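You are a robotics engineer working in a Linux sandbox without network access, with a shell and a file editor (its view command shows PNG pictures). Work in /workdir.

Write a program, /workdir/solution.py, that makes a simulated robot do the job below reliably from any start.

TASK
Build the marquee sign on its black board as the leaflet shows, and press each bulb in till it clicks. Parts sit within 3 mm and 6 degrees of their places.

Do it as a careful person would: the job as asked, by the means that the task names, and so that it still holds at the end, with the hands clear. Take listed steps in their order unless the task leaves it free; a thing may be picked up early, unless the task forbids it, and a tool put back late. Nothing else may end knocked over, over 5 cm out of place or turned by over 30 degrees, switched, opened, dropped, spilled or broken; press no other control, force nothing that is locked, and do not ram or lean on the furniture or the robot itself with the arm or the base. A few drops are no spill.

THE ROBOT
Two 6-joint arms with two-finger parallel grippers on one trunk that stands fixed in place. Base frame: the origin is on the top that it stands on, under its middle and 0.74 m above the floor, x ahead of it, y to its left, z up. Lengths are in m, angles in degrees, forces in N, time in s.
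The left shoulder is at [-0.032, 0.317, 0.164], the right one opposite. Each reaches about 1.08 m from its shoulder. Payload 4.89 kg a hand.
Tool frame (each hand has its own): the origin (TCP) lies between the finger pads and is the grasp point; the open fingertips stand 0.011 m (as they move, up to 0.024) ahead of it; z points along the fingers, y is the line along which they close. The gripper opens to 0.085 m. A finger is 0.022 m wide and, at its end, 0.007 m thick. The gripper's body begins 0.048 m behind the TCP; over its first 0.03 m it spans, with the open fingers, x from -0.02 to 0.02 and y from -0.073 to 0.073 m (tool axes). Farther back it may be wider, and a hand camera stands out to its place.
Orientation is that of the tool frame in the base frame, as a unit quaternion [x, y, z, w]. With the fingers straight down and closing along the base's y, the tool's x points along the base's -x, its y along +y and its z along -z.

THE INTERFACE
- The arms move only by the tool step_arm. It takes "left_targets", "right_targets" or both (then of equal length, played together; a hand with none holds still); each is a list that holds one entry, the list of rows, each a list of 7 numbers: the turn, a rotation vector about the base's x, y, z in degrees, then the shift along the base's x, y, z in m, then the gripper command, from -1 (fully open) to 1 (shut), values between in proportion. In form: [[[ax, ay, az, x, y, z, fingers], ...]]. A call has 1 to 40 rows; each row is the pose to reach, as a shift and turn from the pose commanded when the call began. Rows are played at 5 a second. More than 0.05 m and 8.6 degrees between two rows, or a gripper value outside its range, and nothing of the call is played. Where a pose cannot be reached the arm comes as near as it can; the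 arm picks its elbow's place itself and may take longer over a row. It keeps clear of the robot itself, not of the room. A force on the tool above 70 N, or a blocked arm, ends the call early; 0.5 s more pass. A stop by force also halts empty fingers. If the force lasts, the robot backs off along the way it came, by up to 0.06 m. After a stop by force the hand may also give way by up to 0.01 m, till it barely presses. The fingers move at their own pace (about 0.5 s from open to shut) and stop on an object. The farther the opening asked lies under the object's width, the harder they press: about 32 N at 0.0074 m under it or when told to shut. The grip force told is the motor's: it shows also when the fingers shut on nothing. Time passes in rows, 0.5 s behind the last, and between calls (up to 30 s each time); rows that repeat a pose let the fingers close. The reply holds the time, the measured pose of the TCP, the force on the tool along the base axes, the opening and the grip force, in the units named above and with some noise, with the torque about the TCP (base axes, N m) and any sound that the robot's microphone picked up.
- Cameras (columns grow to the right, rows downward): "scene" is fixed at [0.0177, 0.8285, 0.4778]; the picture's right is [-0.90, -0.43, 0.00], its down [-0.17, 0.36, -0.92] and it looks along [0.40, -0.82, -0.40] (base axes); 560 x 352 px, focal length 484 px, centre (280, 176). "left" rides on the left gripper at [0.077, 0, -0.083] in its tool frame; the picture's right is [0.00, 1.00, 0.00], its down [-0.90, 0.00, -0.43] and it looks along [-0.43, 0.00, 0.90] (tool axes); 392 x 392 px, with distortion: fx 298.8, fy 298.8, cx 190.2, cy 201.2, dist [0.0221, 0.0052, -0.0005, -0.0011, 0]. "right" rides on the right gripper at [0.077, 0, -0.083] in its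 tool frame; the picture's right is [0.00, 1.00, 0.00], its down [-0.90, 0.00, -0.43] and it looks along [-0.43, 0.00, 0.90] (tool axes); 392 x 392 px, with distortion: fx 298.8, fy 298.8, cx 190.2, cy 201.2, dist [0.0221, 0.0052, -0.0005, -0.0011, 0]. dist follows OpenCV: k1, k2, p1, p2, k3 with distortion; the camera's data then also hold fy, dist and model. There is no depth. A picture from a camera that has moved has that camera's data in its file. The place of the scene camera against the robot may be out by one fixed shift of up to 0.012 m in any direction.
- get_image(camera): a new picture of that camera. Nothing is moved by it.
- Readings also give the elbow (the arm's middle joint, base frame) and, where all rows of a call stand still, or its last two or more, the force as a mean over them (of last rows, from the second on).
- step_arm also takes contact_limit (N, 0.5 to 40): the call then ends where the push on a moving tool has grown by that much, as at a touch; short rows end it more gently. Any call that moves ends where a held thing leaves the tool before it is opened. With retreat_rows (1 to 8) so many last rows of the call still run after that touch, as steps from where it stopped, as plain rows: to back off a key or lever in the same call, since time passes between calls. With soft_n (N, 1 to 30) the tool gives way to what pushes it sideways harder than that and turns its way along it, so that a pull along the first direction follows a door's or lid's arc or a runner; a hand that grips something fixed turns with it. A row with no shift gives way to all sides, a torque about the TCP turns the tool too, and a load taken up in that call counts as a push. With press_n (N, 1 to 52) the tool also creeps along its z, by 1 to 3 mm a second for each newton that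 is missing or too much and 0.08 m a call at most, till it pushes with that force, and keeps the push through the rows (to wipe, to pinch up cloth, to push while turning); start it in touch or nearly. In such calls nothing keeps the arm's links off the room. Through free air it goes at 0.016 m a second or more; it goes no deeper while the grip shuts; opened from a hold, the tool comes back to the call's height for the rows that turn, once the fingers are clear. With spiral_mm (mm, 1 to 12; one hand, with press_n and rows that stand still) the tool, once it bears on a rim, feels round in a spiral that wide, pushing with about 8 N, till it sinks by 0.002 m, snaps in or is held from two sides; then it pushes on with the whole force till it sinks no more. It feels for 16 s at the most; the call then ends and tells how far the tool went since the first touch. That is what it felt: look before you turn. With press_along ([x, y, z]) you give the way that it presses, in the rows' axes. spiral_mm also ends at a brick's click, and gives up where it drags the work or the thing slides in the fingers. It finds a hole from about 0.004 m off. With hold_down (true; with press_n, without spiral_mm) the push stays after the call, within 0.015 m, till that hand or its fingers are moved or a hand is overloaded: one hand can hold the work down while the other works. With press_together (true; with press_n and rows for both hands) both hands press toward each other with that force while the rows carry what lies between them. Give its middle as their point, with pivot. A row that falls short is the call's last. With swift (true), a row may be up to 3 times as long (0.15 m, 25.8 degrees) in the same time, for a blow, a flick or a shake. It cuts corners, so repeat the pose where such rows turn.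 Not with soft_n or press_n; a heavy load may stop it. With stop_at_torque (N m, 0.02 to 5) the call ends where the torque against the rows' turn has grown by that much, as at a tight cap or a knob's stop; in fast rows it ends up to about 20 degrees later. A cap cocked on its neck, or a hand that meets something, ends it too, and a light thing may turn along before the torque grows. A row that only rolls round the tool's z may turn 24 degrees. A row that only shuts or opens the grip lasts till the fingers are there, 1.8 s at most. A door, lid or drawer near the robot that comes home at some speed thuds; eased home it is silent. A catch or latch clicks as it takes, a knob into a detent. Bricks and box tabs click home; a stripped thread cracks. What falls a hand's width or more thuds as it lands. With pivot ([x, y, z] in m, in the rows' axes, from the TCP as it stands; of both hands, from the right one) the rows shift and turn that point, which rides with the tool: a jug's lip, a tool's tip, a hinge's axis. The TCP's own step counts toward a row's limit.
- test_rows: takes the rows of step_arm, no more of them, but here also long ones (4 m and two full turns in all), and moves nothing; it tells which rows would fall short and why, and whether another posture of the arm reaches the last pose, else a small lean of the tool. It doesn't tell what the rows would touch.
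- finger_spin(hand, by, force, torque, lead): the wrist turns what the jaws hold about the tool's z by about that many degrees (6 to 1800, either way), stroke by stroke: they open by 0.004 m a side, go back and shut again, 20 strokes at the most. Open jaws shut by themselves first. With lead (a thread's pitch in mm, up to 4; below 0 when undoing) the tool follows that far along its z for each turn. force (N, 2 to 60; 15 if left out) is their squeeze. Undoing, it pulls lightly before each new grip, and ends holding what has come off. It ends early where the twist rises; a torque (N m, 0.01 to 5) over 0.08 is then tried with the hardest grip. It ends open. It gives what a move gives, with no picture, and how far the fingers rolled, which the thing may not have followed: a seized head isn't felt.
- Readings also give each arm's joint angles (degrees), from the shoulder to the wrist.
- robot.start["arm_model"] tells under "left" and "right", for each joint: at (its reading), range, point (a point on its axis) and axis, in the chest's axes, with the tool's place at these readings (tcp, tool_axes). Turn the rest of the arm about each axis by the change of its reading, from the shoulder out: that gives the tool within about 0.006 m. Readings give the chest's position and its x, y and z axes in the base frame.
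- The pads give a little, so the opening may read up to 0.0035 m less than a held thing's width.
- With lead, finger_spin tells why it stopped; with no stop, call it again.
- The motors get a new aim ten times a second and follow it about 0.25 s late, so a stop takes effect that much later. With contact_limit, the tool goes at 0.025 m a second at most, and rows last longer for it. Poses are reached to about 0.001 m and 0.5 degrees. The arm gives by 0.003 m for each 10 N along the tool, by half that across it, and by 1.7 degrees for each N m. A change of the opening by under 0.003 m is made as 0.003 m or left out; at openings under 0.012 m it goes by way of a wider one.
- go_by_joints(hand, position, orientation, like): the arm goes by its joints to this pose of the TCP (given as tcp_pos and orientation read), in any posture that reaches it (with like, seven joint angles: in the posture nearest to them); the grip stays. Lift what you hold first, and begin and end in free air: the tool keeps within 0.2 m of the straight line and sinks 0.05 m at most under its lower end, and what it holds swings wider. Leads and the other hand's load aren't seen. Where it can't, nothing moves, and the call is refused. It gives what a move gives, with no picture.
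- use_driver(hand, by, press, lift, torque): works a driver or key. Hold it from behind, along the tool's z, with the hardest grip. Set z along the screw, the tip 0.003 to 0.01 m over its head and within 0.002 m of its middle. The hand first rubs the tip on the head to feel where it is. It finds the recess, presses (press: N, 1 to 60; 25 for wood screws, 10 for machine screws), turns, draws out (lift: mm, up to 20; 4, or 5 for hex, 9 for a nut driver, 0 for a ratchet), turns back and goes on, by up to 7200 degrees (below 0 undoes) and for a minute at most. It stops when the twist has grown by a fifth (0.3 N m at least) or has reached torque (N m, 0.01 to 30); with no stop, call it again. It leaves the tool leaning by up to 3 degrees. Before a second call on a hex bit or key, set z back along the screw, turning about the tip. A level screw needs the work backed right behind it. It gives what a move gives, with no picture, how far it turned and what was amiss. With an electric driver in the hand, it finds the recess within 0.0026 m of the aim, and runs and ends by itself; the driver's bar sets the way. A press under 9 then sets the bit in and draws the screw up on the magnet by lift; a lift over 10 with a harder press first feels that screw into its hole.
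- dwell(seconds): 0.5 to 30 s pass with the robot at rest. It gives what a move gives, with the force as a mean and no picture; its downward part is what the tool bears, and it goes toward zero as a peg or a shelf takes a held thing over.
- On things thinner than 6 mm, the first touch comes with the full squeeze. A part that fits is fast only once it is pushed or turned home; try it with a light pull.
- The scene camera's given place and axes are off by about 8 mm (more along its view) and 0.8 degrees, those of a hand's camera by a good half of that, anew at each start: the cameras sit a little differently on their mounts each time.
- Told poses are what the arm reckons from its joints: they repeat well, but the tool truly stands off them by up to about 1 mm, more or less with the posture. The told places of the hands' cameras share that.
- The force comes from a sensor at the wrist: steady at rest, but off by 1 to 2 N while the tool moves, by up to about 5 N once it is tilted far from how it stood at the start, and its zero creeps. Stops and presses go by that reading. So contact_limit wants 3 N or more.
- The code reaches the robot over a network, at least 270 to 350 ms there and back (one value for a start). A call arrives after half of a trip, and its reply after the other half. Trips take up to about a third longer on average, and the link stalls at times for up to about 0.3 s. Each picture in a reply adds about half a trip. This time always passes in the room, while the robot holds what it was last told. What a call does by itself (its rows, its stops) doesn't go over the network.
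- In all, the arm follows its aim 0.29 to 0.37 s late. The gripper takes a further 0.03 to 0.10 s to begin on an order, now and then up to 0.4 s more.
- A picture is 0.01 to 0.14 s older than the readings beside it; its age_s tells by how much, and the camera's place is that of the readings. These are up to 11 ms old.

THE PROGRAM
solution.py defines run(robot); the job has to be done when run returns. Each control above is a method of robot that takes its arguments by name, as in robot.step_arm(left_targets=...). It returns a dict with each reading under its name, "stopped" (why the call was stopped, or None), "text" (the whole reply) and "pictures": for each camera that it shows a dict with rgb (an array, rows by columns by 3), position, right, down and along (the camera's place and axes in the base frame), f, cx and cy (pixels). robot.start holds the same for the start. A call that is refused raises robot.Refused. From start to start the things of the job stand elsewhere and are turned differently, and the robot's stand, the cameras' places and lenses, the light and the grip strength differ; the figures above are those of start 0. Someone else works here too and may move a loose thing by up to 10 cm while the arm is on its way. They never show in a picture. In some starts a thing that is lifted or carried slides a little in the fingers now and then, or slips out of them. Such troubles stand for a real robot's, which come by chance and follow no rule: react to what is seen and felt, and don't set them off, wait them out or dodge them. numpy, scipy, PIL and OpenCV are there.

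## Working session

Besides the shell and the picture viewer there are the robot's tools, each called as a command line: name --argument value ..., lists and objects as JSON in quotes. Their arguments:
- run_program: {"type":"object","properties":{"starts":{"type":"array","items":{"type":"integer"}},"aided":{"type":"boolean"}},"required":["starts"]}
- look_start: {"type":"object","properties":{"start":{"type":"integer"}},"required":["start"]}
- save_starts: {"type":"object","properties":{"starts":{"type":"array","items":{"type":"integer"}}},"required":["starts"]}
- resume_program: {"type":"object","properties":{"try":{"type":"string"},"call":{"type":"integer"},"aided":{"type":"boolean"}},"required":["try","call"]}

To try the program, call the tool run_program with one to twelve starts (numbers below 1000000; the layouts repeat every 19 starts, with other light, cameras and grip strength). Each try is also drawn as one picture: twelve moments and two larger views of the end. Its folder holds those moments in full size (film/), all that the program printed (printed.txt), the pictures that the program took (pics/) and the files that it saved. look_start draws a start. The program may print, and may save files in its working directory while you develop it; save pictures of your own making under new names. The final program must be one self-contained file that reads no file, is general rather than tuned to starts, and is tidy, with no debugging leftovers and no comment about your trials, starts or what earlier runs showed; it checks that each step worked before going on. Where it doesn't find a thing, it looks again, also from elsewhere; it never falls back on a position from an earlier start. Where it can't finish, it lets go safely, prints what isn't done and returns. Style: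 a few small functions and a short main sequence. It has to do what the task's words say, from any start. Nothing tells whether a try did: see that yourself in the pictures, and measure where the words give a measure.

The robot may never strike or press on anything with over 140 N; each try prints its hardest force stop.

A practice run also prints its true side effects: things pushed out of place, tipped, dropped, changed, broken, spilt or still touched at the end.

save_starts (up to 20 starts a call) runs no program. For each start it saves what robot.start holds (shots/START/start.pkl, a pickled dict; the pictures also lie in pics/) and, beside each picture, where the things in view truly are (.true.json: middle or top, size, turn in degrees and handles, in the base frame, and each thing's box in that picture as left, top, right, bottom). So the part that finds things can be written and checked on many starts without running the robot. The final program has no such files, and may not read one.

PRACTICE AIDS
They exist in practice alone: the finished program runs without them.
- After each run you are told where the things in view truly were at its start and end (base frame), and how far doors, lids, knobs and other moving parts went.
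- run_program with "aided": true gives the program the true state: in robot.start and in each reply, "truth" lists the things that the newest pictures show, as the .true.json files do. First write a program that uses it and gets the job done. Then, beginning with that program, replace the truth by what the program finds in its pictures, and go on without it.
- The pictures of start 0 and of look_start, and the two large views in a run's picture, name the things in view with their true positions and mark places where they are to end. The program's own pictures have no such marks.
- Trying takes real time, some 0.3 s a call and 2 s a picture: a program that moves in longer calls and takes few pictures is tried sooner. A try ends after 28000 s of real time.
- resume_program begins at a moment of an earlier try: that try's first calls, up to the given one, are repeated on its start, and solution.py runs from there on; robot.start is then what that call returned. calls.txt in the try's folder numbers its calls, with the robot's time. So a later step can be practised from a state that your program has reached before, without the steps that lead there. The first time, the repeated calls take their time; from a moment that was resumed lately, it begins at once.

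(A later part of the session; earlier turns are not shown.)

```bash
cd /workdir && cat build.sh && wc -l parts/*.py && cat parts/a_geom.py
```

```text
#!/bin/bash
cd /workdir
cat parts/a_geom.py parts/b_vision.py parts/c_arm.py parts/d_bench.py > lib.py
cat lib.py parts/${1:-e_job.py} parts/z_dev.py > solution.py
python3 -c "import ast;ast.parse(open('solution.py').read())" && wc -l solution.py
cat lib.py parts/e_job.py > tmp/job.py
  289 parts/a_geom.py
  198 parts/b_vision.py
  171 parts/c_arm.py
  231 parts/d_bench.py
  249 parts/e_job.py
    9 parts/e_test.py
   50 parts/z_dev.py
 1197 total
"""Build the marquee sign: the three letters onto the board's posts, then a bulb into each post.

Lengths are in metres, poses are 4 x 4 matrices in the base frame.
"""
import contextlib
import copy
import itertools
from collections import namedtuple

import cv2
import numpy as np
from scipy.optimize import least_squares
from scipy.spatial.transform import Rotation


class Retry(Exception):
    """A step did not work; what it needs has to be looked at again."""


class GiveUp(Exception):
    """The job cannot be finished."""


# ---------------------------------------------------------------- poses

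def frame(x=0.0, y=0.0, z=0.0, yaw=0.0, pitch=0.0):
    """The pose at x, y, z, turned about z and then about its own y (degrees)."""
    pose = np.eye(4)
    pose[:3, :3] = Rotation.from_euler("ZY", [yaw, pitch], degrees=True).as_matrix()
    pose[:3, 3] = x, y, z
    return pose


def offset(step):
    """The pose made of a shift and a rotation vector (radians)."""
    pose = frame(*step[:3])
    pose[:3, :3] = Rotation.from_rotvec(step[3:]).as_matrix()
    return pose


def put(pose, points):
    """Points of a pose's (or of several poses') own frame in the outer frame."""
    return points @ np.swapaxes(pose[..., :3, :3], -1, -2) + pose[..., None, :3, 3]


def put_balls(poses, balls):
    """The same for balls, which are rows of x, y, z and radius."""
    points = put(poses, balls[:, :3])
    return np.concatenate([points, np.broadcast_to(balls[:, 3:], points.shape[:-1] + (1,))], -1)


def raised(pose, height):
    return frame(z=height) @ pose


def flattened(pose, height):
    """The level pose at that height which is nearest to a pose."""
    return frame(*pose[:2, 3], height, bearing(pose[:2, 0]))


def bearing(vector):
    return np.degrees(np.arctan2(vector[1], vector[0]))


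def between(start, goal):
    """The shift and the rotation vector (degrees) from one pose to another, in base axes."""
    turn = Rotation.from_matrix(goal[:3, :3] @ start[:3, :3].T)
    return goal[:3, 3] - start[:3, 3], turn.as_rotvec(degrees=True)


def close_to(one, other, metres, degrees):
    shift, turn = between(one, other)
    return norm(shift) < metres and norm(turn) < degrees


def line(start, goal, metres=0.04, degrees=7.0):
    """Poses in small steps on the straight way to the goal."""
    shift, turn = between(start, goal)
    count = 1 + int(max(norm(shift) / metres, norm(turn) / degrees))
    poses = np.array([offset([0, 0, 0, *np.radians(turn) * (k + 1) / count]) @ start for k in range(count)])
    poses[:, :3, 3] = start[:3, 3] + np.outer(np.arange(1, count + 1) / count, shift)
    return poses


def norm(vectors):
    return np.linalg.norm(vectors, axis=-1)


def unit(vectors):
    return vectors / (norm(vectors)[..., None] + 1e-12)


inverse = np.linalg.inv
UP = np.array([0.0, 0.0, 1.0])
DOWN = frame(pitch=180)


# ---------------------------------------------------------------- the parts

# Weights of red, green and blue that bring a colour out, and the share of the brightness it then has.
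COLOURS = {
    "orange": ((1.0, -1.25, 0.0), 0.3),
    "purple": ((0.0, -1.0, 1.0), 0.45),
    "green": ((-0.556, 1.0, -0.444), 0.35),
    "wood": ((1.0, 0.0, -1.0), 0.25),
    "brass": ((0.0, 0.69, -1.0), 0.2),
    "white": ((0.33, 0.33, 0.33), None),
    "black": ((-0.33, -0.33, -0.33), None),
    "any": ((0.0, 0.0, 0.0), None),
}


class Shape:
    """A flat patch of one colour, made of rounded boxes (x, y, half length, half width, radius)."""

    def __init__(self, colour, solids, cuts=(), spacing=0.004):
        self.colour, self.solids, self.cuts = colour, solids, cuts
        self.half = np.max([(abs(x) + hx, abs(y) + hy) for x, y, hx, hy, _ in solids], axis=0)
        self.edges = self.trace(spacing)

    def distance(self, points):
        """How far points lie outside the patch; negative inside."""
        def box(x, y, half_x, half_y, radius):
            out = np.abs(points[..., :2] - (x, y)) - (half_x - radius, half_y - radius)
            return norm(np.maximum(out, 0)) + np.minimum(out.max(-1), 0) - radius
        return np.max([np.min([box(*b) for b in self.solids], axis=0), *(-box(*b) for b in self.cuts)], axis=0)

    def trace(self, spacing, pixel=0.00025):
        """The outline as short segments that have the patch on their left."""
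        xs, ys = (np.arange(-half - 0.001, half + 0.001, pixel) for half in self.half)
        inside = self.distance(np.dstack(np.meshgrid(xs, ys))) < pixel / 2
        edges = []
        for loop in cv2.findContours(inside.astype(np.uint8), cv2.RETR_LIST, cv2.CHAIN_APPROX_NONE)[0]:
            loop = np.c_[xs[loop[::-1, 0, 0]], ys[loop[::-1, 0, 1]], np.zeros(len(loop))]
            picks = np.linspace(0, len(loop), max(16, int(len(loop) * pixel / spacing)), endpoint=False)
            edges.append(loop[(picks.astype(int)[:, None] + (-3, 3)) % len(loop)])
        return np.concatenate(edges)


def disc(x, y, radius):
    return x, y, radius, radius, radius


PLATE = 0.018           # thickness of the board, the bulbs' rack and the letters
POST = 0.019            # height of the posts over the board
GLOBE = 0.0128          # radius of a bulb's globe
COLLAR = 0.0183         # from the globe's middle to the collar's underside
STEM = 0.030            # from the globe's middle to the stem's tip
LYING = 82              # tilt of a bulb that lies on its side

# The letters in the leaflet's order, with their places along the board, their holes and outlines.
PLACES = {"orange": -0.11, "purple": 0.0, "green": 0.11}
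B_HOLES = [(-0.0335, 0.047), (-0.0335, -0.047), (0.0335, 0.027), (0.0335, -0.027)]
O_HOLES = [(-0.0335, 0.0), (0.0, 0.0485), (0.0, -0.0485), (0.0335, 0.0)]
HOLES = {"orange": B_HOLES, "purple": O_HOLES, "green": O_HOLES}
B_OUTLINE = ([(-0.01375, 0, 0.03375, 0.0625, 0)] + [(0, y, 0.0475, 0.0375, 0.033) for y in (-0.025, 0.025)],
             [(0, y, 0.020, 0.0135, 0.0105) for y in (-0.0253, 0.0253)] + [disc(*h, 0.0087) for h in B_HOLES])
O_OUTLINE = ([(0, 0, 0.0475, 0.0625, 0.044)],
             [(0, 0, 0.020, 0.0345, 0.019)] + [disc(*h, 0.0087) for h in O_HOLES])
POSTS = np.array([(PLACES[name] + x, y, POST) for name in PLACES for x, y in HOLES[name]])
RACK_HOLES = np.array([(x, y, 0.0) for x in (-0.087, -0.029, 0.029, 0.087) for y in (-0.058, 0.0, 0.058)])


class Part:
    """A flat part. Its frame lies in the middle of its top; it is searched for at the given height."""
    turns = range(0, 180, 3)      # at which it is searched for

    def __init__(self, name, height, patches, details):
        self.name, self.height, self.patches, self.details = name, height, patches, details
        self.play = np.array([0.01, 0.01, 5e-4, 1e-3, 1e-3, 0.1])
        self.pose, self.tries = None, 0

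    def edges(self, eye):
        return [(shape.edges, shape.colour) for shape in self.details]

    def blocks(self):
        """The part as an obstacle: (pose of the top, half length, half width, radius) of each solid."""
        return [(self.pose @ frame(x, y), hx, hy, 0.0) for x, y, hx, hy, _ in self.patches[0].solids]


class Letter(Part):
    turns = range(0, 360, 4)
    slip = np.array([0.004, 0.004, 0.003, 0.08, 0.08, 0.08])      # its play in the fingers
    balls = np.array([(x, y, -PLATE / 2, 0.015) for x in np.linspace(-0.038, 0.038, 5)
                      for y in np.linspace(-0.053, 0.053, 6)])

    def __init__(self, colour):
        self.round = HOLES[colour] is O_HOLES
        shape = Shape(colour, *(O_OUTLINE if self.round else B_OUTLINE))
        super().__init__(colour + " letter", 0.03, [shape], [shape])
        self.play = np.array([0.01, 0.01, 0.01, 0.2, 0.2, 0.1])
        self.homes = np.array([frame(PLACES[colour], 0, PLATE, yaw) for yaw in (0, 180)[:1 + self.round]])


class Board(Part):
    """The black board, known by the white line round it and by those posts that have no bulb yet."""

    def __init__(self):
        border = Shape("white", [(0, 0, 0.1708, 0.0808, 0)], [(0, 0, 0.1692, 0.0792, 0)], spacing=0.008)
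        super().__init__("board", PLATE, [Shape("black", [(0, 0, 0.175, 0.085, 0.005)])], [border])
        self.rim = Shape("white", [disc(0, 0, 0.0067)], [disc(0, 0, 0.0042)])
        self.filled = []

    def edges(self, eye):
        return super().edges(eye) + [(self.rim.edges + POSTS[post], "white")
                                     for post in range(len(POSTS)) if post not in self.filled]

    def seat(self, post):
        """The pose of a bulb that is home in a post."""
        return self.pose @ frame(*POSTS[post] + COLLAR * UP)


class Rack(Part):
    """The wooden plate in and round which the bulbs stand and lie."""

    def __init__(self):
        slab = Shape("wood", [(0, 0, 0.12, 0.09, 0.006)])
        super().__init__("rack", PLATE, [slab], [slab])

    def edges(self, eye):
        """Its outline: at the foot of the sides that face the eye, else at their top."""
        edges = self.details[0].edges
        facing = np.cross(eye - edges[:, 0], edges[:, 1] - edges[:, 0])[:, 2] > 0
        return [(edges - PLATE * UP * facing[:, None, None], "wood")]


class Leaflet(Part):
    """The leaflet on its stand, which faces the robot, known by the coloured letters in its two last pictures."""
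    turns = range(-45, 46, 3)

    def __init__(self):
        pictures = {"orange": ((0.034, 0.036), (0.027, -0.097)), "purple": ((0.031, 0.0), (0.027, -0.1365)),
                    "green": ((0.027, -0.035), (0.027, -0.176))}
        patches = [Shape(colour, [(x, y, 0.013, 0.017, 0.008) for x, y in at]) for colour, at in pictures.items()]
        super().__init__("leaflet", 0.041, patches, [])

    def blocks(self):
        """The sloping sheet, and the wall behind its stand."""
        sheet = self.pose @ frame(z=-self.height, pitch=-55) @ frame(x=0.16)
        return [(sheet, 0.165, 0.21, 0.012), (frame(self.pose[0, 3] + 0.19, pitch=-90), 9.0, 9.0, 0.0)]


class Bulb:
    """A bulb. Its frame lies in the globe's middle, with z away from the stem."""
    name = "bulb"
    slip = np.array([0.002, 0.002, 0.002, 0.1, 0.1, 1e-4])
    balls = np.array([(0, 0, 0, GLOBE), (0, 0, -0.016, 0.0098), (0, 0, -0.023, 0.004), (0, 0, -0.027, 0.004)])

    def __init__(self, pose):
        self.pose, self.tries = pose, 0
        self.upright = pose[2, 2] > 0.8       # it stands in a hole, which hides its stem
        # A lying bulb's own x points down: it shifts along y and z and turns about x.
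        self.play = np.array([0.004, 0.004, 0.001, 0.01, 0.01, 1e-4] if self.upright
                             else [0.001, 0.006, 0.006, 0.3, 0.01, 1e-4])

    def edges(self, eye):
        """The outlines of globe, collar and stem that show from the eye's place."""
        sight = unit(eye)
        side = unit(np.cross(UP, sight + (1e-6, 0, 0)))
        front = np.cross(side, UP)

        def arc(centre, radius, second, first_angle, last_angle, count):
            angles = np.radians(np.linspace(first_angle, last_angle, count)[:, None, None] + [[-0.5], [0.5]]
                                * np.sign([last_angle - first_angle]))
            return centre + radius * (np.cos(angles) * side + np.sin(angles) * second)

        def flanks(radius, top, bottom):
            heights = np.linspace(top, bottom, 5)[:, None, None] + [[-1e-4], [1e-4]]
            right = heights * UP + radius * side
            return np.concatenate([right, (right - 2 * radius * side)[:, ::-1]])

        def unhidden(edges):
            point, way = edges[:, 0], unit(eye - edges[:, 0])
            ahead = np.maximum(-(point * way).sum(1, keepdims=True), 0)
            return edges[norm(point + ahead * way) > GLOBE - 3e-4]

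        shrink = GLOBE / norm(eye)
        limb = arc(sight * GLOBE * shrink, GLOBE * np.sqrt(1 - shrink ** 2), np.cross(sight, side), 0, 351, 40)
        collar = np.concatenate([arc(-COLLAR * UP, 0.0094, front * np.sign(eye[2] + COLLAR), 155, 25, 12),
                                 arc(-0.0106 * UP, 0.0073, front, 35, 145, 8), flanks(0.0094, -0.0143, -0.0175)])
        edges = [(limb[limb[:, 0, 2] > -0.009], "any"), (unhidden(collar), "brass")]
        if abs(sight[2]) < 0.5 and not self.upright:
            edges.append((flanks(0.0037, -0.0225, -0.0265), "any"))
        return edges

    def blocks(self):
        return [(frame(*ball[:3]), 0.0, 0.0, ball[3]) for ball in put_balls(self.pose, self.balls)]
```

```bash
cd /workdir && cat parts/b_vision.py
```

```text
# ---------------------------------------------------------------- seeing

class View:
    """One picture of a hand's camera, with the fingers masked out."""

    def __init__(self, picture, arm):
        self.arm, self.told = arm, np.eye(4)
        self.told[:3] = np.array([picture[key] for key in ("right", "down", "along", "position")]).T
        self.focal = np.array([picture["f"], picture.get("fy", picture["f"])])
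        self.centre = np.array([picture["cx"], picture["cy"]])
        self.distortion = np.array(picture.get("dist", np.zeros(5)))
        rgb = cv2.GaussianBlur(picture["rgb"].astype(np.float32), (0, 0), 0.6)
        if arm.cast is None:
            arm.cast = colour_cast(rgb)
        self.rgb = rgb / arm.cast
        self.light = np.percentile(self.rgb.mean(2), 80)
        self.clear = np.ones(rgb.shape[:2], np.float32)
        for finger in self.project(put(arm.pose, finger_rings(arm.gap))).round().astype(np.int32):
            for rings in zip(finger, finger[1:]):
                cv2.fillConvexPoly(self.clear, cv2.convexHull(np.concatenate(rings)), 0)
        self.clear = cv2.erode(self.clear, np.ones((7, 7)), borderType=cv2.BORDER_CONSTANT, borderValue=0)

    @property
    def pose(self):
        return self.told @ self.arm.mount

    def project(self, points, pose=None):
        """The pixels of points; far outside the picture for those behind or beside the camera."""
        pose = self.pose if pose is None else pose
        local = (points - pose[:3, 3]) @ pose[:3, :3]
        x, y = np.moveaxis(np.clip(local[..., :2] / np.maximum(local[..., 2:], 1e-6), -2, 2), -1, 0)
        k1, k2, p1, p2, k3 = self.distortion
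        r2 = x * x + y * y
        gain = 1 + r2 * (k1 + r2 * (k2 + r2 * k3))
        return self.centre + self.focal * np.stack([x * gain + 2 * p1 * x * y + p2 * (r2 + 2 * x * x),
                                                    y * gain + p1 * (r2 + 2 * y * y) + 2 * p2 * x * y], -1)

    def on_level(self, pixel, height):
        """The point at that height which shows at the pixel."""
        matrix = np.array([[self.focal[0], 0, self.centre[0]], [0, self.focal[1], self.centre[1]], [0, 0, 1]])
        ray = self.pose[:3, :3] @ [*cv2.undistortPoints(np.array([[pixel]]), matrix, self.distortion)[0, 0], 1]
        return self.pose[:3, 3] + ray * (height - self.pose[2, 3]) / ray[2]

    def without(self, balls):
        """This view with what lies in or behind the balls masked out."""
        view = copy.copy(self)
        view.clear = self.clear.copy()
        depths = (balls[:, :3] - self.pose[:3, 3]) @ self.pose[:3, 2]
        for (u, v), radius, depth in zip(self.project(balls[:, :3]), balls[:, 3], depths):
            if depth > 2 * radius:
                cv2.circle(view.clear, (int(u), int(v)), int(3 + 1.15 * self.focal[0] * radius / depth), 0, -1)
        return view

    def shows(self, points):
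        return sample(self.clear, self.project(points)) > 0.99

    def tint(self, colour):
        """For each pixel, from -1 to 1, whether it has that colour."""
        brightness = self.rgb.mean(2)
        if colour == "black":
            return np.clip((0.52 - brightness / self.light) / 0.12, -1, 1)
        weights, share = COLOURS[colour]
        return np.clip((self.rgb @ np.float32(weights) / (brightness + 0.05 * self.light) - share) / 0.1, -1, 1)


def sample(image, pixels):
    flat = pixels.reshape(-1, pixels.shape[-2], 2).astype(np.float32)
    return cv2.remap(image, flat, None, cv2.INTER_LINEAR).reshape(pixels.shape[:-1] + image.shape[2:])


def colour_cast(rgb):
    """The camera's tint of what is grey."""
    pixels = rgb[rgb.mean(2) > np.median(rgb)]
    shares = pixels / pixels.mean(1, keepdims=True)
    greyness = np.ptp(shares, axis=1)
    return np.median(shares[greyness < max(0.25, np.percentile(greyness, 30))], axis=0)


def match_edges(view, thing, pose, reach):
    """Search across each edge of a thing for the edge in the picture, up to reach pixels away.

    Gives the edges' middles (in the thing's frame), their normals and the pixels found, and how plain each is.
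    """
    outlines = thing.edges((inverse(pose) @ view.pose)[:3, 3])
    edges = np.concatenate([edges for edges, _ in outlines])
    weights = np.concatenate([np.tile(COLOURS[colour][0], (len(edges), 1)) for edges, colour in outlines])
    ends = view.project(put(pose, edges))
    middles, normals = ends.mean(1), unit(ends[:, 1] - ends[:, 0])[:, ::-1] * (-1, 1)
    steps = np.arange(-reach - 1, reach + 1.1, 0.5)
    profiles = sample(view.rgb, middles[:, None] + steps[:, None] * normals[:, None])
    drops, steps = profiles[:, :-2] - profiles[:, 2:], steps[1:-1]
    slopes = np.where(weights.any(1)[:, None], np.einsum("nsc,nc->ns", drops, weights), norm(drops) / 1.7)
    peaks = (slopes[:, 1:-1] >= slopes[:, :-2]) & (slopes[:, 1:-1] > slopes[:, 2:])
    best = 1 + np.argmax(peaks * slopes[:, 1:-1] * np.exp(-0.5 * (steps[1:-1] / reach) ** 2), axis=1)
    before, top, after = (slopes[np.arange(len(best)), best + k] for k in (-1, 0, 1))
    found = steps[best] + 0.25 * np.clip((after - before) / np.maximum(2 * top - before - after, 1e-6), -1, 1)
    contrast = peaks.any(1) * top / (profiles.mean((1, 2)) + 0.25 * view.light)
    shown = sample(view.clear, middles) > 0.99
    plain = np.clip((contrast - 0.015) / 0.03, 0, 1)
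    return edges.mean(1)[shown], normals[shown], (middles + found[:, None] * normals)[shown], plain[shown]


Match = namedtuple("Match", "pose share count")


def fit(thing, start, views, play=None, reaches=(8, 5, 3, 2, 2)):
    """Move a thing from a rough pose until its edges lie on those in the views.

    The play is how far off the rough pose may be along and about the thing's own axes.
    Gives the pose and, for the last view, the share of the edges in it that fit and their number.
    """
    play, state = thing.play if play is None else play, np.zeros(6)
    for reach in reaches:
        matches = [match_edges(view, thing, start @ offset(state * play), reach) for view in views]
        plain = np.concatenate([match[3] for match in matches])

        def misses(trial):
            pose = start @ offset(trial * play)
            return np.concatenate([((view.project(put(pose, points)) - pixels) * normals).sum(1)
                                   for view, (points, normals, pixels, _) in zip(views, matches)])

        slopes = np.array([misses(state + 0.01 * axis) - misses(state) for axis in np.eye(6)]).T / 0.01
        for _ in range(4):
            miss = misses(state)
            weighted = slopes.T * plain / (1 + (miss / (0.25 * reach)) ** 2) / (0.4 * reach) ** 2
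            state = state - np.linalg.solve(weighted @ slopes + np.eye(6), weighted @ miss + state)
    count = len(matches[-1][3])
    fitting = (plain * (np.abs(misses(state)) < 0.9))[len(plain) - count:]
    return Match(start @ offset(state * play), fitting.sum() / max(count, 1), count)


def locate(part, views, pixel=0.003, band=0.015):
    """Where a part's patches best match the views as seen from above: the score and the pose."""
    xs, ys = np.arange(-0.1, 0.85, pixel), np.arange(-0.75, 0.75, pixel)
    table = np.dstack([*np.meshgrid(xs, ys), np.full((len(ys), len(xs)), part.height)])
    pixels = [view.project(table) for view in views]
    seen = [sample(view.clear, at) for view, at in zip(views, pixels)]
    maps = [sum(sample(view.tint(shape.colour), at) * clear for view, at, clear in zip(views, pixels, seen))
            / np.maximum(sum(seen), 1) for shape in part.patches]
    size = int((max(norm(shape.half) for shape in part.patches) + band) / pixel)
    square = np.dstack(np.meshgrid(*[np.arange(-size, size + 1) * pixel] * 2))
    distances = [shape.distance(square) for shape in part.patches]
    inner = [(-band < d) & (d < 0) for d in distances]
    outer = [(0 < d) & (d < band) for d in distances]
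    stencils = [np.float32(i / i.sum() - o / o.sum()) / (2 * len(maps)) for i, o in zip(inner, outer)]
    peaks = []
    for yaw in part.turns:
        turn = cv2.getRotationMatrix2D((size, size), -yaw, 1)
        score = sum(cv2.filter2D(np.float32(tint), -1, cv2.warpAffine(stencil, turn, stencil.shape),
                                 borderType=cv2.BORDER_CONSTANT) for tint, stencil in zip(maps, stencils))
        _, top, _, (column, row) = cv2.minMaxLoc(score)
        peaks.append((top, frame(xs[column], ys[row], part.height, yaw)))
    return max(peaks, key=lambda peak: peak[0])


def recognise(part, views, play=None):
    """A part's pose from views that may show it anywhere, or None. Of two like turns, the last known counts."""
    score, rough = locate(part, views)
    if score < 0.28 or not part.details:
        return rough if score >= 0.28 else None
    view = max(views, key=lambda view: view.shows(put(rough, part.patches[0].edges[:, 0])).sum())
    matches = [fit(part, rough @ frame(yaw=yaw), [view], play, (24, 16, 12, 8, 5, 3, 2)[first:])
               for yaw in (0, 180) for first in (0, 1, 3)]
    last = np.zeros(3) if part.pose is None else part.pose[:3, 0]
    best = max(matches, key=lambda match: match.share + 0.04 * match.pose[:3, 0] @ last)
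    return best.pose if best.share * best.count > 0.55 * sum(len(edges) for edges, _ in part.edges(UP)) else None


def standing_bulbs(view, rack):
    """The bulbs that stand in the rack's holes."""
    wood, bulbs = view.tint("wood"), []
    for x, y, _ in RACK_HOLES:
        bulb = Bulb(rack @ frame(x, y, COLLAR))
        spots = put(bulb.pose, 0.008 * np.array([(1, 0, 0), (-1, 0, 0), (0, 1, 0), (0, -1, 0), (0, 0, 0)]))
        if view.shows(spots).all() and sample(wood, view.project(spots)).mean() < -0.2:
            pose, share, _ = fit(bulb, bulb.pose, [view], reaches=(4, 2, 2))
            if share > 0.5:
                bulbs.append(Bulb(pose))
    return bulbs


def collar_spots(view):
    """The pixels at the middles of brass patches."""
    red, green, _ = np.moveaxis(view.rgb, -1, 0)
    brass = (view.tint("brass") > 0) & (green > 0.6 * red) & (green < 0.97 * red) & (view.clear > 0)
    _, _, stats, middles = cv2.connectedComponentsWithStats(brass.astype(np.uint8))
    return middles[1:][stats[1:, cv2.CC_STAT_AREA] >= 8]


def lying_bulb(view, collar):
    """The lying bulb that best fits a collar at that point: its share of fitting edges and the bulb."""
    bulbs = [Bulb(frame(*collar, yaw, LYING) @ frame(z=0.015)) for yaw in range(0, 360, 20)]
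    bulbs.sort(key=lambda bulb: -fit(bulb, bulb.pose, [view], reaches=(3,))[1])
    pose, share, count = max((fit(bulb, bulb.pose, [view], reaches=(4, 3, 2, 2)) for bulb in bulbs[:3]),
                             key=lambda result: result[1])
    return share * min(count / 50, 1), Bulb(pose)
```

```bash
cd /workdir && cat parts/c_arm.py parts/d_bench.py
```

```text
# ---------------------------------------------------------------- the arms

UPPER_ARM, FOREARM, SIDESTEP, WRIST, HAND = 0.425, 0.392, 0.134, 0.1, 0.242
CAMERA = frame(0.077, 0, -0.083, pitch=-25.5)       # in the tool frame, looking along its z
WIDE = 0.085
NOTHING = np.zeros((0, 4))


def fingertip(gap):
    """How far the fingertips stand ahead of the TCP."""
    return 0.024 - 0.057 + np.sqrt(0.057 ** 2 - (gap / 2 - 0.006) ** 2)


def finger_rings(gap):
    """Points round both fingers in the tool frame, ring by ring from the tips back to the knuckles."""
    rings = ((0, 0.011, 0.007), (0.006, 0.011, 0.007), (0.008, 0.011, 0.013), (0.016, 0.011, 0.013),
             (0.024, 0.011, 0.013), (0.032, 0.012, 0.015), (0.042, 0.014, 0.03), (0.06, 0.02, 0.069 - gap / 2))
    return np.array([[[(x, side * (gap / 2 + y), fingertip(gap) - back)
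                       for x in np.linspace(-half, half, 5) for y in (0, thickness)]
                      for back, half, thickness in rings] for side in (-1, 1)])


def hand_balls(gap):
    """Balls (x, y, z, radius) in the tool frame that cover fingers, gripper body and camera."""
    fingers = finger_rings(gap).reshape(-1, 3)
    body = [(0, y, -0.068, 0.026) for y in np.linspace(-0.052, 0.052, 5)] + [
        (0, 0, -0.115, 0.046), (-0.038, 0, -0.1, 0.03), (0.05, 0, -0.113, 0.018), (0.081, 0, -0.099, 0.032)]
    return np.vstack([np.c_[fingers, np.zeros(len(fingers))], body])


def room_between(balls, others):
    """The least gap between two sets of balls."""
    balls, others = balls[..., :, None, :], others[..., None, :, :]
    return (norm(balls[..., :3] - others[..., :3]) - balls[..., 3] - others[..., 3]).min((-1, -2))


def room_over(balls, blocks):
    """The least gap between balls and blocks that reach down from their tops."""
    room = np.full(balls.shape[:-2], 1.0)
    for pose, half_x, half_y, radius in blocks:
        local = (balls[..., :3] - pose[:3, 3]) @ pose[:3, :3]
        local[..., :2] = np.abs(local[..., :2]) - (half_x, half_y)
        room = np.minimum(room, (norm(np.maximum(local, 0)) - radius - balls[..., 3]).min(-1))
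    return room


class Arm:
    """One arm: its readings, its kinematics with the elbow up, and its moves."""

    def __init__(self, robot, side):
        self.robot, self.side = robot, side
        self.mirror = np.array([1, 1 if side == "right" else -1, 1])
        self.base = np.add(robot.start["arm_model"][side]["point"][0], robot.start["chest position"])
        self.mount, self.cast = np.eye(4), None       # what its camera's place and colours are off by
        self.opening = WIDE                           # the gap that is asked of the fingers
        self.thing, self.held = None, None            # what it holds, and that thing's pose in the tool frame
        self.clicked = False
        self.read(robot.start)

    @property
    def load(self):
        return put_balls(self.held, self.thing.balls) if self.thing else NOTHING

    def read(self, reply):
        self.pose = frame(*reply[self.side + "_tcp_pos"])
        self.pose[:3, :3] = Rotation.from_quat(reply[self.side + "_orientation"]).as_matrix()
        self.gap = reply[self.side + "_finger_gap"]
        self.clicked |= any(sound in str(reply.get("heard")) for sound in ("snap", "click"))
        self.joints = self.solve(self.pose[None], limits=False)[0]
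        return reply

    def solve(self, poses, limits=True):
        """Pan, lift, bend, wrist slope, lean and roll for tool poses; NaN where out of range."""
        x, z = poses[:, :3, 0] * self.mirror, poses[:, :3, 2] * self.mirror
        wrist = (poses[:, :3, 3] - self.base) * self.mirror - HAND * z
        with np.errstate(invalid="ignore"):
            pan = np.arctan2(wrist[:, 1], wrist[:, 0]) - np.arcsin(SIDESTEP / norm(wrist[:, :2]))
            pan = np.where(pan < -np.pi, pan + 2 * np.pi, pan)
            ahead = np.c_[np.cos(pan), np.sin(pan), 0 * pan]
            aside = np.cross(UP, ahead)
            link = unit(np.cross(z, aside))
            out, up = ((wrist - WRIST * link) * ahead).sum(1), wrist[:, 2] - WRIST * link[:, 2]
            bend = np.arccos((out ** 2 + up ** 2 - UPPER_ARM ** 2 - FOREARM ** 2) / (2 * UPPER_ARM * FOREARM))
        lift = np.arctan2(out, up) - np.arctan2(FOREARM * np.sin(bend), UPPER_ARM + FOREARM * np.cos(bend))
        joints = np.c_[pan, lift, bend, np.arctan2((link * ahead).sum(1), link[:, 2]), np.arcsin((z * aside).sum(1)),
                       np.arctan2((z * np.cross(x, link)).sum(1), -(link * x).sum(1))]
        if limits:
            inside = (np.degrees(joints) > (-167, -90, 20, -20, -62, -169)) & (
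                np.degrees(joints) < (167, 105, 160, 170, 62, 169))
            joints[~inside.all(1)] = np.nan
        return joints

    def posture(self, joints):
        """For joint values, the tool poses and balls that cover the arm's foot, its middle and its wrist."""
        pan, lift, bend, slope, lean, roll = joints.T[:, :, None]
        ahead = np.c_[np.cos(pan), np.sin(pan), 0 * pan]
        aside = np.cross(UP, ahead)
        elbow = UPPER_ARM * (np.sin(lift) * ahead + np.cos(lift) * UP)
        end = elbow + FOREARM * (np.sin(lift + bend) * ahead + np.cos(lift + bend) * UP)
        link = np.sin(slope) * ahead + np.cos(slope) * UP
        wrist = end + SIDESTEP * aside + WRIST * link
        z = np.cos(lean) * np.cross(aside, link) + np.sin(lean) * aside
        x = -np.cos(roll) * link - np.sin(roll) * np.cross(z, link)
        poses = np.tile(np.eye(4), (len(joints), 1, 1))
        poses[:, :3] = np.stack([x * self.mirror, np.cross(z * self.mirror, x * self.mirror), z * self.mirror,
                                 (wrist + HAND * z) * self.mirror + self.base], -1)

        def tubes(*links):
            return np.concatenate([np.dstack([np.linspace(a, b, count, axis=1) * self.mirror + self.base,
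                                              np.full((len(joints), count), radius)])
                                   for a, b, radius, count in links], axis=1)

        foot = tubes((0 * ahead - 0.13 * UP, 0 * ahead + 0.02 * UP, 0.064, 5), (0.04 * aside, 0.158 * aside, 0.062, 4),
                     (0.138 * aside, elbow + 0.138 * aside, 0.053, 12))
        middle = tubes((elbow + 0.147 * aside, elbow + 0.02 * aside, 0.06, 4), (elbow, end, 0.046, 11))
        hand = tubes((end - 0.013 * aside, end + SIDESTEP * aside, 0.043, 5), (wrist - 0.11 * link, wrist, 0.043, 4),
                     (wrist - 0.02 * z, wrist + 0.1 * z, 0.043, 4))
        return poses, foot, middle, hand

    def rests(self):
        """Poses in which the arm waits, turned further and further out of the other's way."""
        return self.posture(np.radians([(pan, -8, 100, 90, 0, 0) for pan in (-25, -70, 0, -115, -160)]))[0]

    def balls(self, joints):
        """Balls that cover the whole arm with its gripper and load."""
        poses, *links = self.posture(joints)
        rough = np.vstack([hand_balls(WIDE)[-9:], [(0, y, -0.005, 0.035) for y in (-0.03, 0.03)], self.load])
        return np.concatenate([*links, put_balls(poses, rough)], axis=1)

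    def room(self, poses, gap, blocks, load=NOTHING):
        """For tool poses, the gap that is left to the blocks and to the arm itself; -1 where out of reach."""
        joints = self.solve(poses)
        room, fine = np.full(len(poses), -1.0), ~np.isnan(joints[:, 0])
        _, foot, middle, wrist = self.posture(joints[fine])
        hand = put_balls(poses[fine], np.vstack([hand_balls(gap), load]))
        rough = np.concatenate([hand[:, :160:7], hand[:, 160:]], axis=1)
        own = np.minimum(room_between(np.concatenate([wrist, rough], 1), foot), room_between(rough, middle))
        room[fine] = np.minimum(room_over(np.concatenate([hand, wrist, middle], 1), blocks), own - 0.012)
        return room

    def follow(self, poses, opening=None, **options):
        """Go through tool poses, but no further once a call is stopped. Gives the last reply."""
        self.opening = self.opening if opening is None else opening
        fingers = float(np.clip(1 - 2 * self.opening / WIDE, -1, 1))
        for first in range(0, len(poses), 24):
            steps = [between(self.pose, pose) for pose in poses[first:first + 24]]
            rows = [[*map(float, turn), *map(float, shift), fingers] for shift, turn in steps]
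            reply = self.read(self.robot.step_arm(**{self.side + "_targets": [rows + rows[-1:]]}, **options))
            if reply["stopped"]:
                break
        return reply

    def go(self, goal):
        return self.follow(line(self.pose, goal))

    def touch(self, via, goal, force):
        """Go slowly to the goal by way of another pose. Tells whether something stopped the hand."""
        way = [*line(self.pose, via, 0.004, 2.0), *line(via, goal, 0.0025)]
        return bool(self.follow(way, contact_limit=force)["stopped"])

    def press(self, force, **options):
        self.follow([self.pose] * 12, press_n=force, press_along=[0, 0, -1], **options)

    def set_fingers(self, opening):
        self.follow([self.pose] * 3, opening)

    def check_hold(self):
        if self.gap < 0.003:
            raise Retry(f"the {self.thing.name} has slipped out of the fingers")


# ---------------------------------------------------------------- the bench: what is where, and how to get there

# The table, and the foot and the leaning pole of the robot's mast.
FIXED = [(frame(), 9.0, 9.0, 0.0), (frame(-0.03, 0, 0.1), 0.08, 0.03, 0.02), (frame(-0.17, 0, 0.75, 0, -15), 0, 0, 0.03)]
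LOOKOUTS = [(0.38, 0.3), (0.4, 0.0), (0.38, -0.3), (0.22, 0.15), (0.22, -0.15), (0.55, 0.15), (0.55, -0.15),
            (0.3, 0.5), (0.3, -0.5), (0.6, 0.45), (0.6, -0.45)]


class Bench:
    def __init__(self, robot):
        self.robot = robot
        self.arms = [Arm(robot, "left"), Arm(robot, "right")]
        self.active = self.arms[0]
        self.board, self.rack, self.leaflet = Board(), Rack(), Leaflet()
        self.letters = [Letter(colour) for colour in PLACES]
        self.bulbs = []           # those that are not in the sign yet
        self.mounted = []         # the letters on the board

    def other(self, arm):
        return self.arms[arm is self.arms[0]]

    def blocks(self, but=None):
        """Everything that is in the way; until the leaflet is found, all that is as low or as far as it."""
        if self.leaflet.pose is None:
            return FIXED + [(frame(z=0.28), 9.0, 9.0, 0.0), (frame(0.66, pitch=-90), 9.0, 9.0, 0.0)]
        blocks = FIXED + [(frame(*arm.base[:2]), 0.0, 0.0, 0.078) for arm in self.arms]
        for thing in (self.leaflet, self.board, self.rack, *self.letters, *self.bulbs):
            if thing.pose is not None and thing not in (but, self.arms[0].thing, self.arms[1].thing):
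                blocks += thing.blocks()
        bare = [post for post in range(len(POSTS)) if self.letters[post // 4] not in (but, *self.mounted)]
        blocks += [(self.board.pose @ frame(*POSTS[post]), 0.007, 0.007, 0.0) for post in bare]
        return blocks + [(self.board.seat(post), 0.0, 0.0, GLOBE) for post in self.board.filled]

    def route(self, arm, goal, others, below=0.0):
        """A free way up, across and down to a tool pose, or None. The hand may then sink by below."""
        blocks = self.blocks()
        for height in (0.0, 0.11, 0.15, 0.2, 0.26, 0.33, 0.4):
            first, last = (raised(pose, max(height - pose[2, 3], 0)) for pose in (arm.pose, goal))
            ends = np.array([arm.solve(first[None], limits=False)[0], arm.solve(last[None])[0]])
            if np.isnan(ends).any():
                continue
            fine = arm.posture(np.linspace(*ends, 200))[0]
            across = [first]
            for pose, following in zip(fine, fine[1:]):
                if not close_to(across[-1], following, 0.04, 7.0):
                    across.append(pose)
            across = np.array(across[1:] + [last])
            if arm.room(across, max(arm.opening, arm.gap), blocks, arm.load).min() < 0.012:
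                continue
            way = np.concatenate([line(arm.pose, first), across, line(last, goal)])
            joints = arm.solve(np.array([*way, raised(goal, -below)]), limits=False)
            if (room_between(arm.balls(joints), others) > 0.025).all():
                return way
        return None

    def travel(self, arm, goal, opening=None, below=0.0):
        """Take a hand to a pose, after making the other arm give way if need be."""
        other = self.other(arm)
        for rest in (None, *other.rests()):
            joints = other.joints[None] if rest is None else other.solve(rest[None])
            way = self.route(arm, goal, other.balls(joints)[0], below)
            if way is not None and rest is not None:
                retreat = self.route(other, rest, arm.balls(arm.joints[None])[0])
                way = None if retreat is None or other.follow(retreat)["stopped"] else way
            if way is not None:
                self.active = arm
                if arm.follow(way, opening)["stopped"] or not close_to(arm.pose, goal, 0.005, 3):
                    raise Retry("the hand did not get there")
                return
        raise Retry("there is no free way")

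    def look(self, arm):
        other = self.other(arm)
        body = np.vstack([other.balls(other.joints[None])[0], arm.posture(arm.joints[None])[1][0]])
        return View(self.robot.get_image(camera=arm.side)["pictures"][arm.side], arm).without(body)

    def look_at(self, point, distance, arms=None, lean=0, yaw=None):
        """Look at a point from above, with the empty hand that gets there most easily."""
        options, blocks = [], self.blocks()
        turns = [(y, p) for y in range(0, 360, 20) for p in (lean, lean + 12, lean - 12, lean + 25)]
        cameras = np.array([frame(*point, y, -p) @ DOWN @ frame(z=-distance) for y, p in turns])
        tools = cameras @ inverse(CAMERA)
        sights = put_balls(cameras, np.array([(0, 0, z, 0.02) for z in np.linspace(0.05, distance, 8)]))
        for arm in arms or [arm for arm in self.arms if not arm.thing]:
            joints = arm.solve(tools)
            free = (arm.room(tools, WIDE, blocks) > 0.015) & (room_between(sights, arm.posture(joints)[1]) > 0)
            for (y, p), tool, q in zip(np.array(turns)[free], tools[free], joints[free]):
                wish = 0 if yaw is None else abs((y - yaw + 180) % 360 - 180) / 10
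                effort = np.abs(q - arm.joints).max() + 4 * abs(norm(point[:2] - arm.base[:2]) - 0.4)
                options.append((wish + abs(p - lean) / 8 + effort + (arm is not self.active), arm, tool))
        for _, arm, tool in sorted(options, key=lambda option: option[0])[:4]:
            try:
                self.travel(arm, tool, WIDE, below=distance / 3)
                return self.look(arm)
            except Retry:
                continue
        raise Retry("there is no place to look from")

    def views_of(self, spots, distance, yaw=None):
        """One after the other, views of those spots of the table that can be looked at."""
        for spot in spots:
            with contextlib.suppress(Retry):
                yield self.look_at(np.array([*spot, 0.02]), distance, yaw=yaw)

    def lookouts(self, distance, near=None):
        """Views of the whole table, beginning near a point."""
        if near is None:
            return self.views_of(LOOKOUTS, distance, yaw=0)
        return self.views_of([near[:2], *sorted(LOOKOUTS, key=lambda spot: norm(spot - near[:2]))], distance)

    def find(self, part, views=()):
        """Find a part in the views given, else from more and more places. What may be it gets a look of its own."""
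        more = self.lookouts(0.42, None if part.pose is None else part.pose[:3, 3])
        for views in itertools.chain([views] if views else [], ([view] for view in more)):
            pose = recognise(part, views)
            if pose is None:
                score, rough = locate(part, views)
                closer = self.views_of([rough[:2, 3]] if score > 0.15 else [], 0.36)
                pose = next((recognise(part, [view]) for view in closer), None)
            if pose is not None:
                return self.place(part, pose)
        raise GiveUp(f"the {part.name} is not to be found")

    def place(self, part, pose):
        """Note where a part is. The letters on the board go with it."""
        if part in (self.board, self.rack):
            pose = flattened(pose, PLATE)
        for letter in self.mounted if part is self.board else ():
            letter.pose = pose @ inverse(part.pose) @ letter.pose
        part.pose = pose

    def track(self, part, view):
        """Bring a part up to date with a view. Tells whether it is still there; if not, it is found anew."""
        match = fit(part, part.pose, [view])
        if match.count > 60 and match.share < 0.4:
            self.find(part)
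            return False
        if match.count > 60:
            self.place(part, match.pose)
        return True

    def inspect(self, part, distance, arms=None):
        """A close view of a part, which is brought up to date with it."""
        for _ in range(3):
            view = self.look_at(part.pose[:3, 3], distance, arms)
            if self.track(part, view):
                return view
        raise Retry(f"the {part.name} does not show well enough")

    def level(self, point):
        """The height of what a bulb would lie on there."""
        def on(part):
            return part.patches[0].distance(put(inverse(part.pose), point[None]))[0] < 0
        return max([0.0] + [part.pose[2, 3] for part in (self.board, self.rack, *self.letters) if on(part)])

    def spot_bulbs(self, view):
        """Bring the list of bulbs up to date with what a view shows."""
        seen = standing_bulbs(view, self.rack.pose)
        upright = [bulb.pose for bulb in seen] + [self.board.seat(post) for post in self.board.filled]
        collars = view.project(np.array([pose[:3, 3] - 0.015 * UP for pose in upright] + [10 * UP]))
        for pixel in collar_spots(view):
            point = view.on_level(pixel, PLATE + 0.011)
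            if norm(collars - pixel).min() / view.focal[0] * norm(point - view.pose[:3, 3]) > 0.016:
                share, bulb = lying_bulb(view, view.on_level(pixel, self.level(point) + 0.011))
                if share > 0.55 and all(norm(bulb.pose[:3, 3] - b.pose[:3, 3]) > 0.018 for b in seen):
                    seen.append(bulb)
        for old in self.bulbs:
            same = [bulb for bulb in seen if norm(bulb.pose[:3, 3] - old.pose[:3, 3]) < 0.018]
            for bulb in same:
                bulb.tries = old.tries
            _, share, count = fit(old, old.pose, [view], reaches=(3, 2))
            if not same and (count < 45 or share > 0.35):
                seen.append(old)
        self.bulbs = seen


def calibrate(bench, arm):
    """Find how a hand's camera really sits on its mount, from views of the board from several sides."""
    board, facing = bench.board, bearing(bench.board.pose[:3, 3] - arm.base)
    sightings = []
    for turn, lean, distance in ((0, 0, 0.33), (80, 20, 0.27), (0, 35, 0.27), (-80, 20, 0.27), (-40, 5, 0.3)):
        view = bench.look_at(board.pose[:3, 3], distance, [arm], lean, facing + turn)
        pose = recognise(board, [view], play=np.array([0.01, 0.01, 0.01, 0.02, 0.02, 0.05]))
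        if pose is not None:
            sightings = [s for s in sightings if close_to(pose, s[1], 0.035, 4)] + [(view, pose)]
        if len(sightings) == 4:
            break
    if len(sightings) < 3:
        raise Retry("the board did not show well enough")
    start = flattened(sightings[-1][1], PLATE)
    shown = [POSTS[view.shows(put(pose, POSTS))] for view, pose in sightings]

    def misses(x):
        mount, place = offset(x[:6]), start @ offset([*x[6:8], 0, 0, 0, x[8]])
        return np.concatenate([x[:6] / 0.02] + [
            (view.project(put(place, posts), view.told @ mount) - view.project(put(pose, posts))).ravel()
            for (view, pose), posts in zip(sightings, shown)])

    best = least_squares(misses, np.zeros(9), x_scale=0.01, loss="soft_l1", f_scale=0.5)
    if np.std(best.fun) > 1.0:
        raise Retry("the views of the board disagree")
    arm.mount, board.pose = offset(best.x[:6]), start @ offset([*best.x[6:8], 0, 0, 0, best.x[8]])


def survey(bench):
    """Find the leaflet and the board, set both cameras right, then find the letters, the rack and the bulbs."""
    for arm in bench.arms:
        arm.go(raised(arm.pose, 0.37 - arm.pose[2, 3]))
    views = list(itertools.islice(bench.lookouts(0.46), 3))
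    for part in (bench.board, bench.leaflet):
        bench.find(part, views)
    for arm in (bench.active, bench.other(bench.active)):
        attempt(lambda: calibrate(bench, arm), 3, lambda: bench.find(bench.board))
    for part in (bench.leaflet, bench.rack, *bench.letters):
        bench.find(part, views)
    for view in views:
        bench.spot_bulbs(view)


def attempt(step, times, recover):
    """Do a step, and after a failure recover and do it again."""
    for left in reversed(range(times)):
        try:
            return step()
        except Retry as trouble:
            if not left:
                raise
            print("Trying again:", trouble)
            recover()
```

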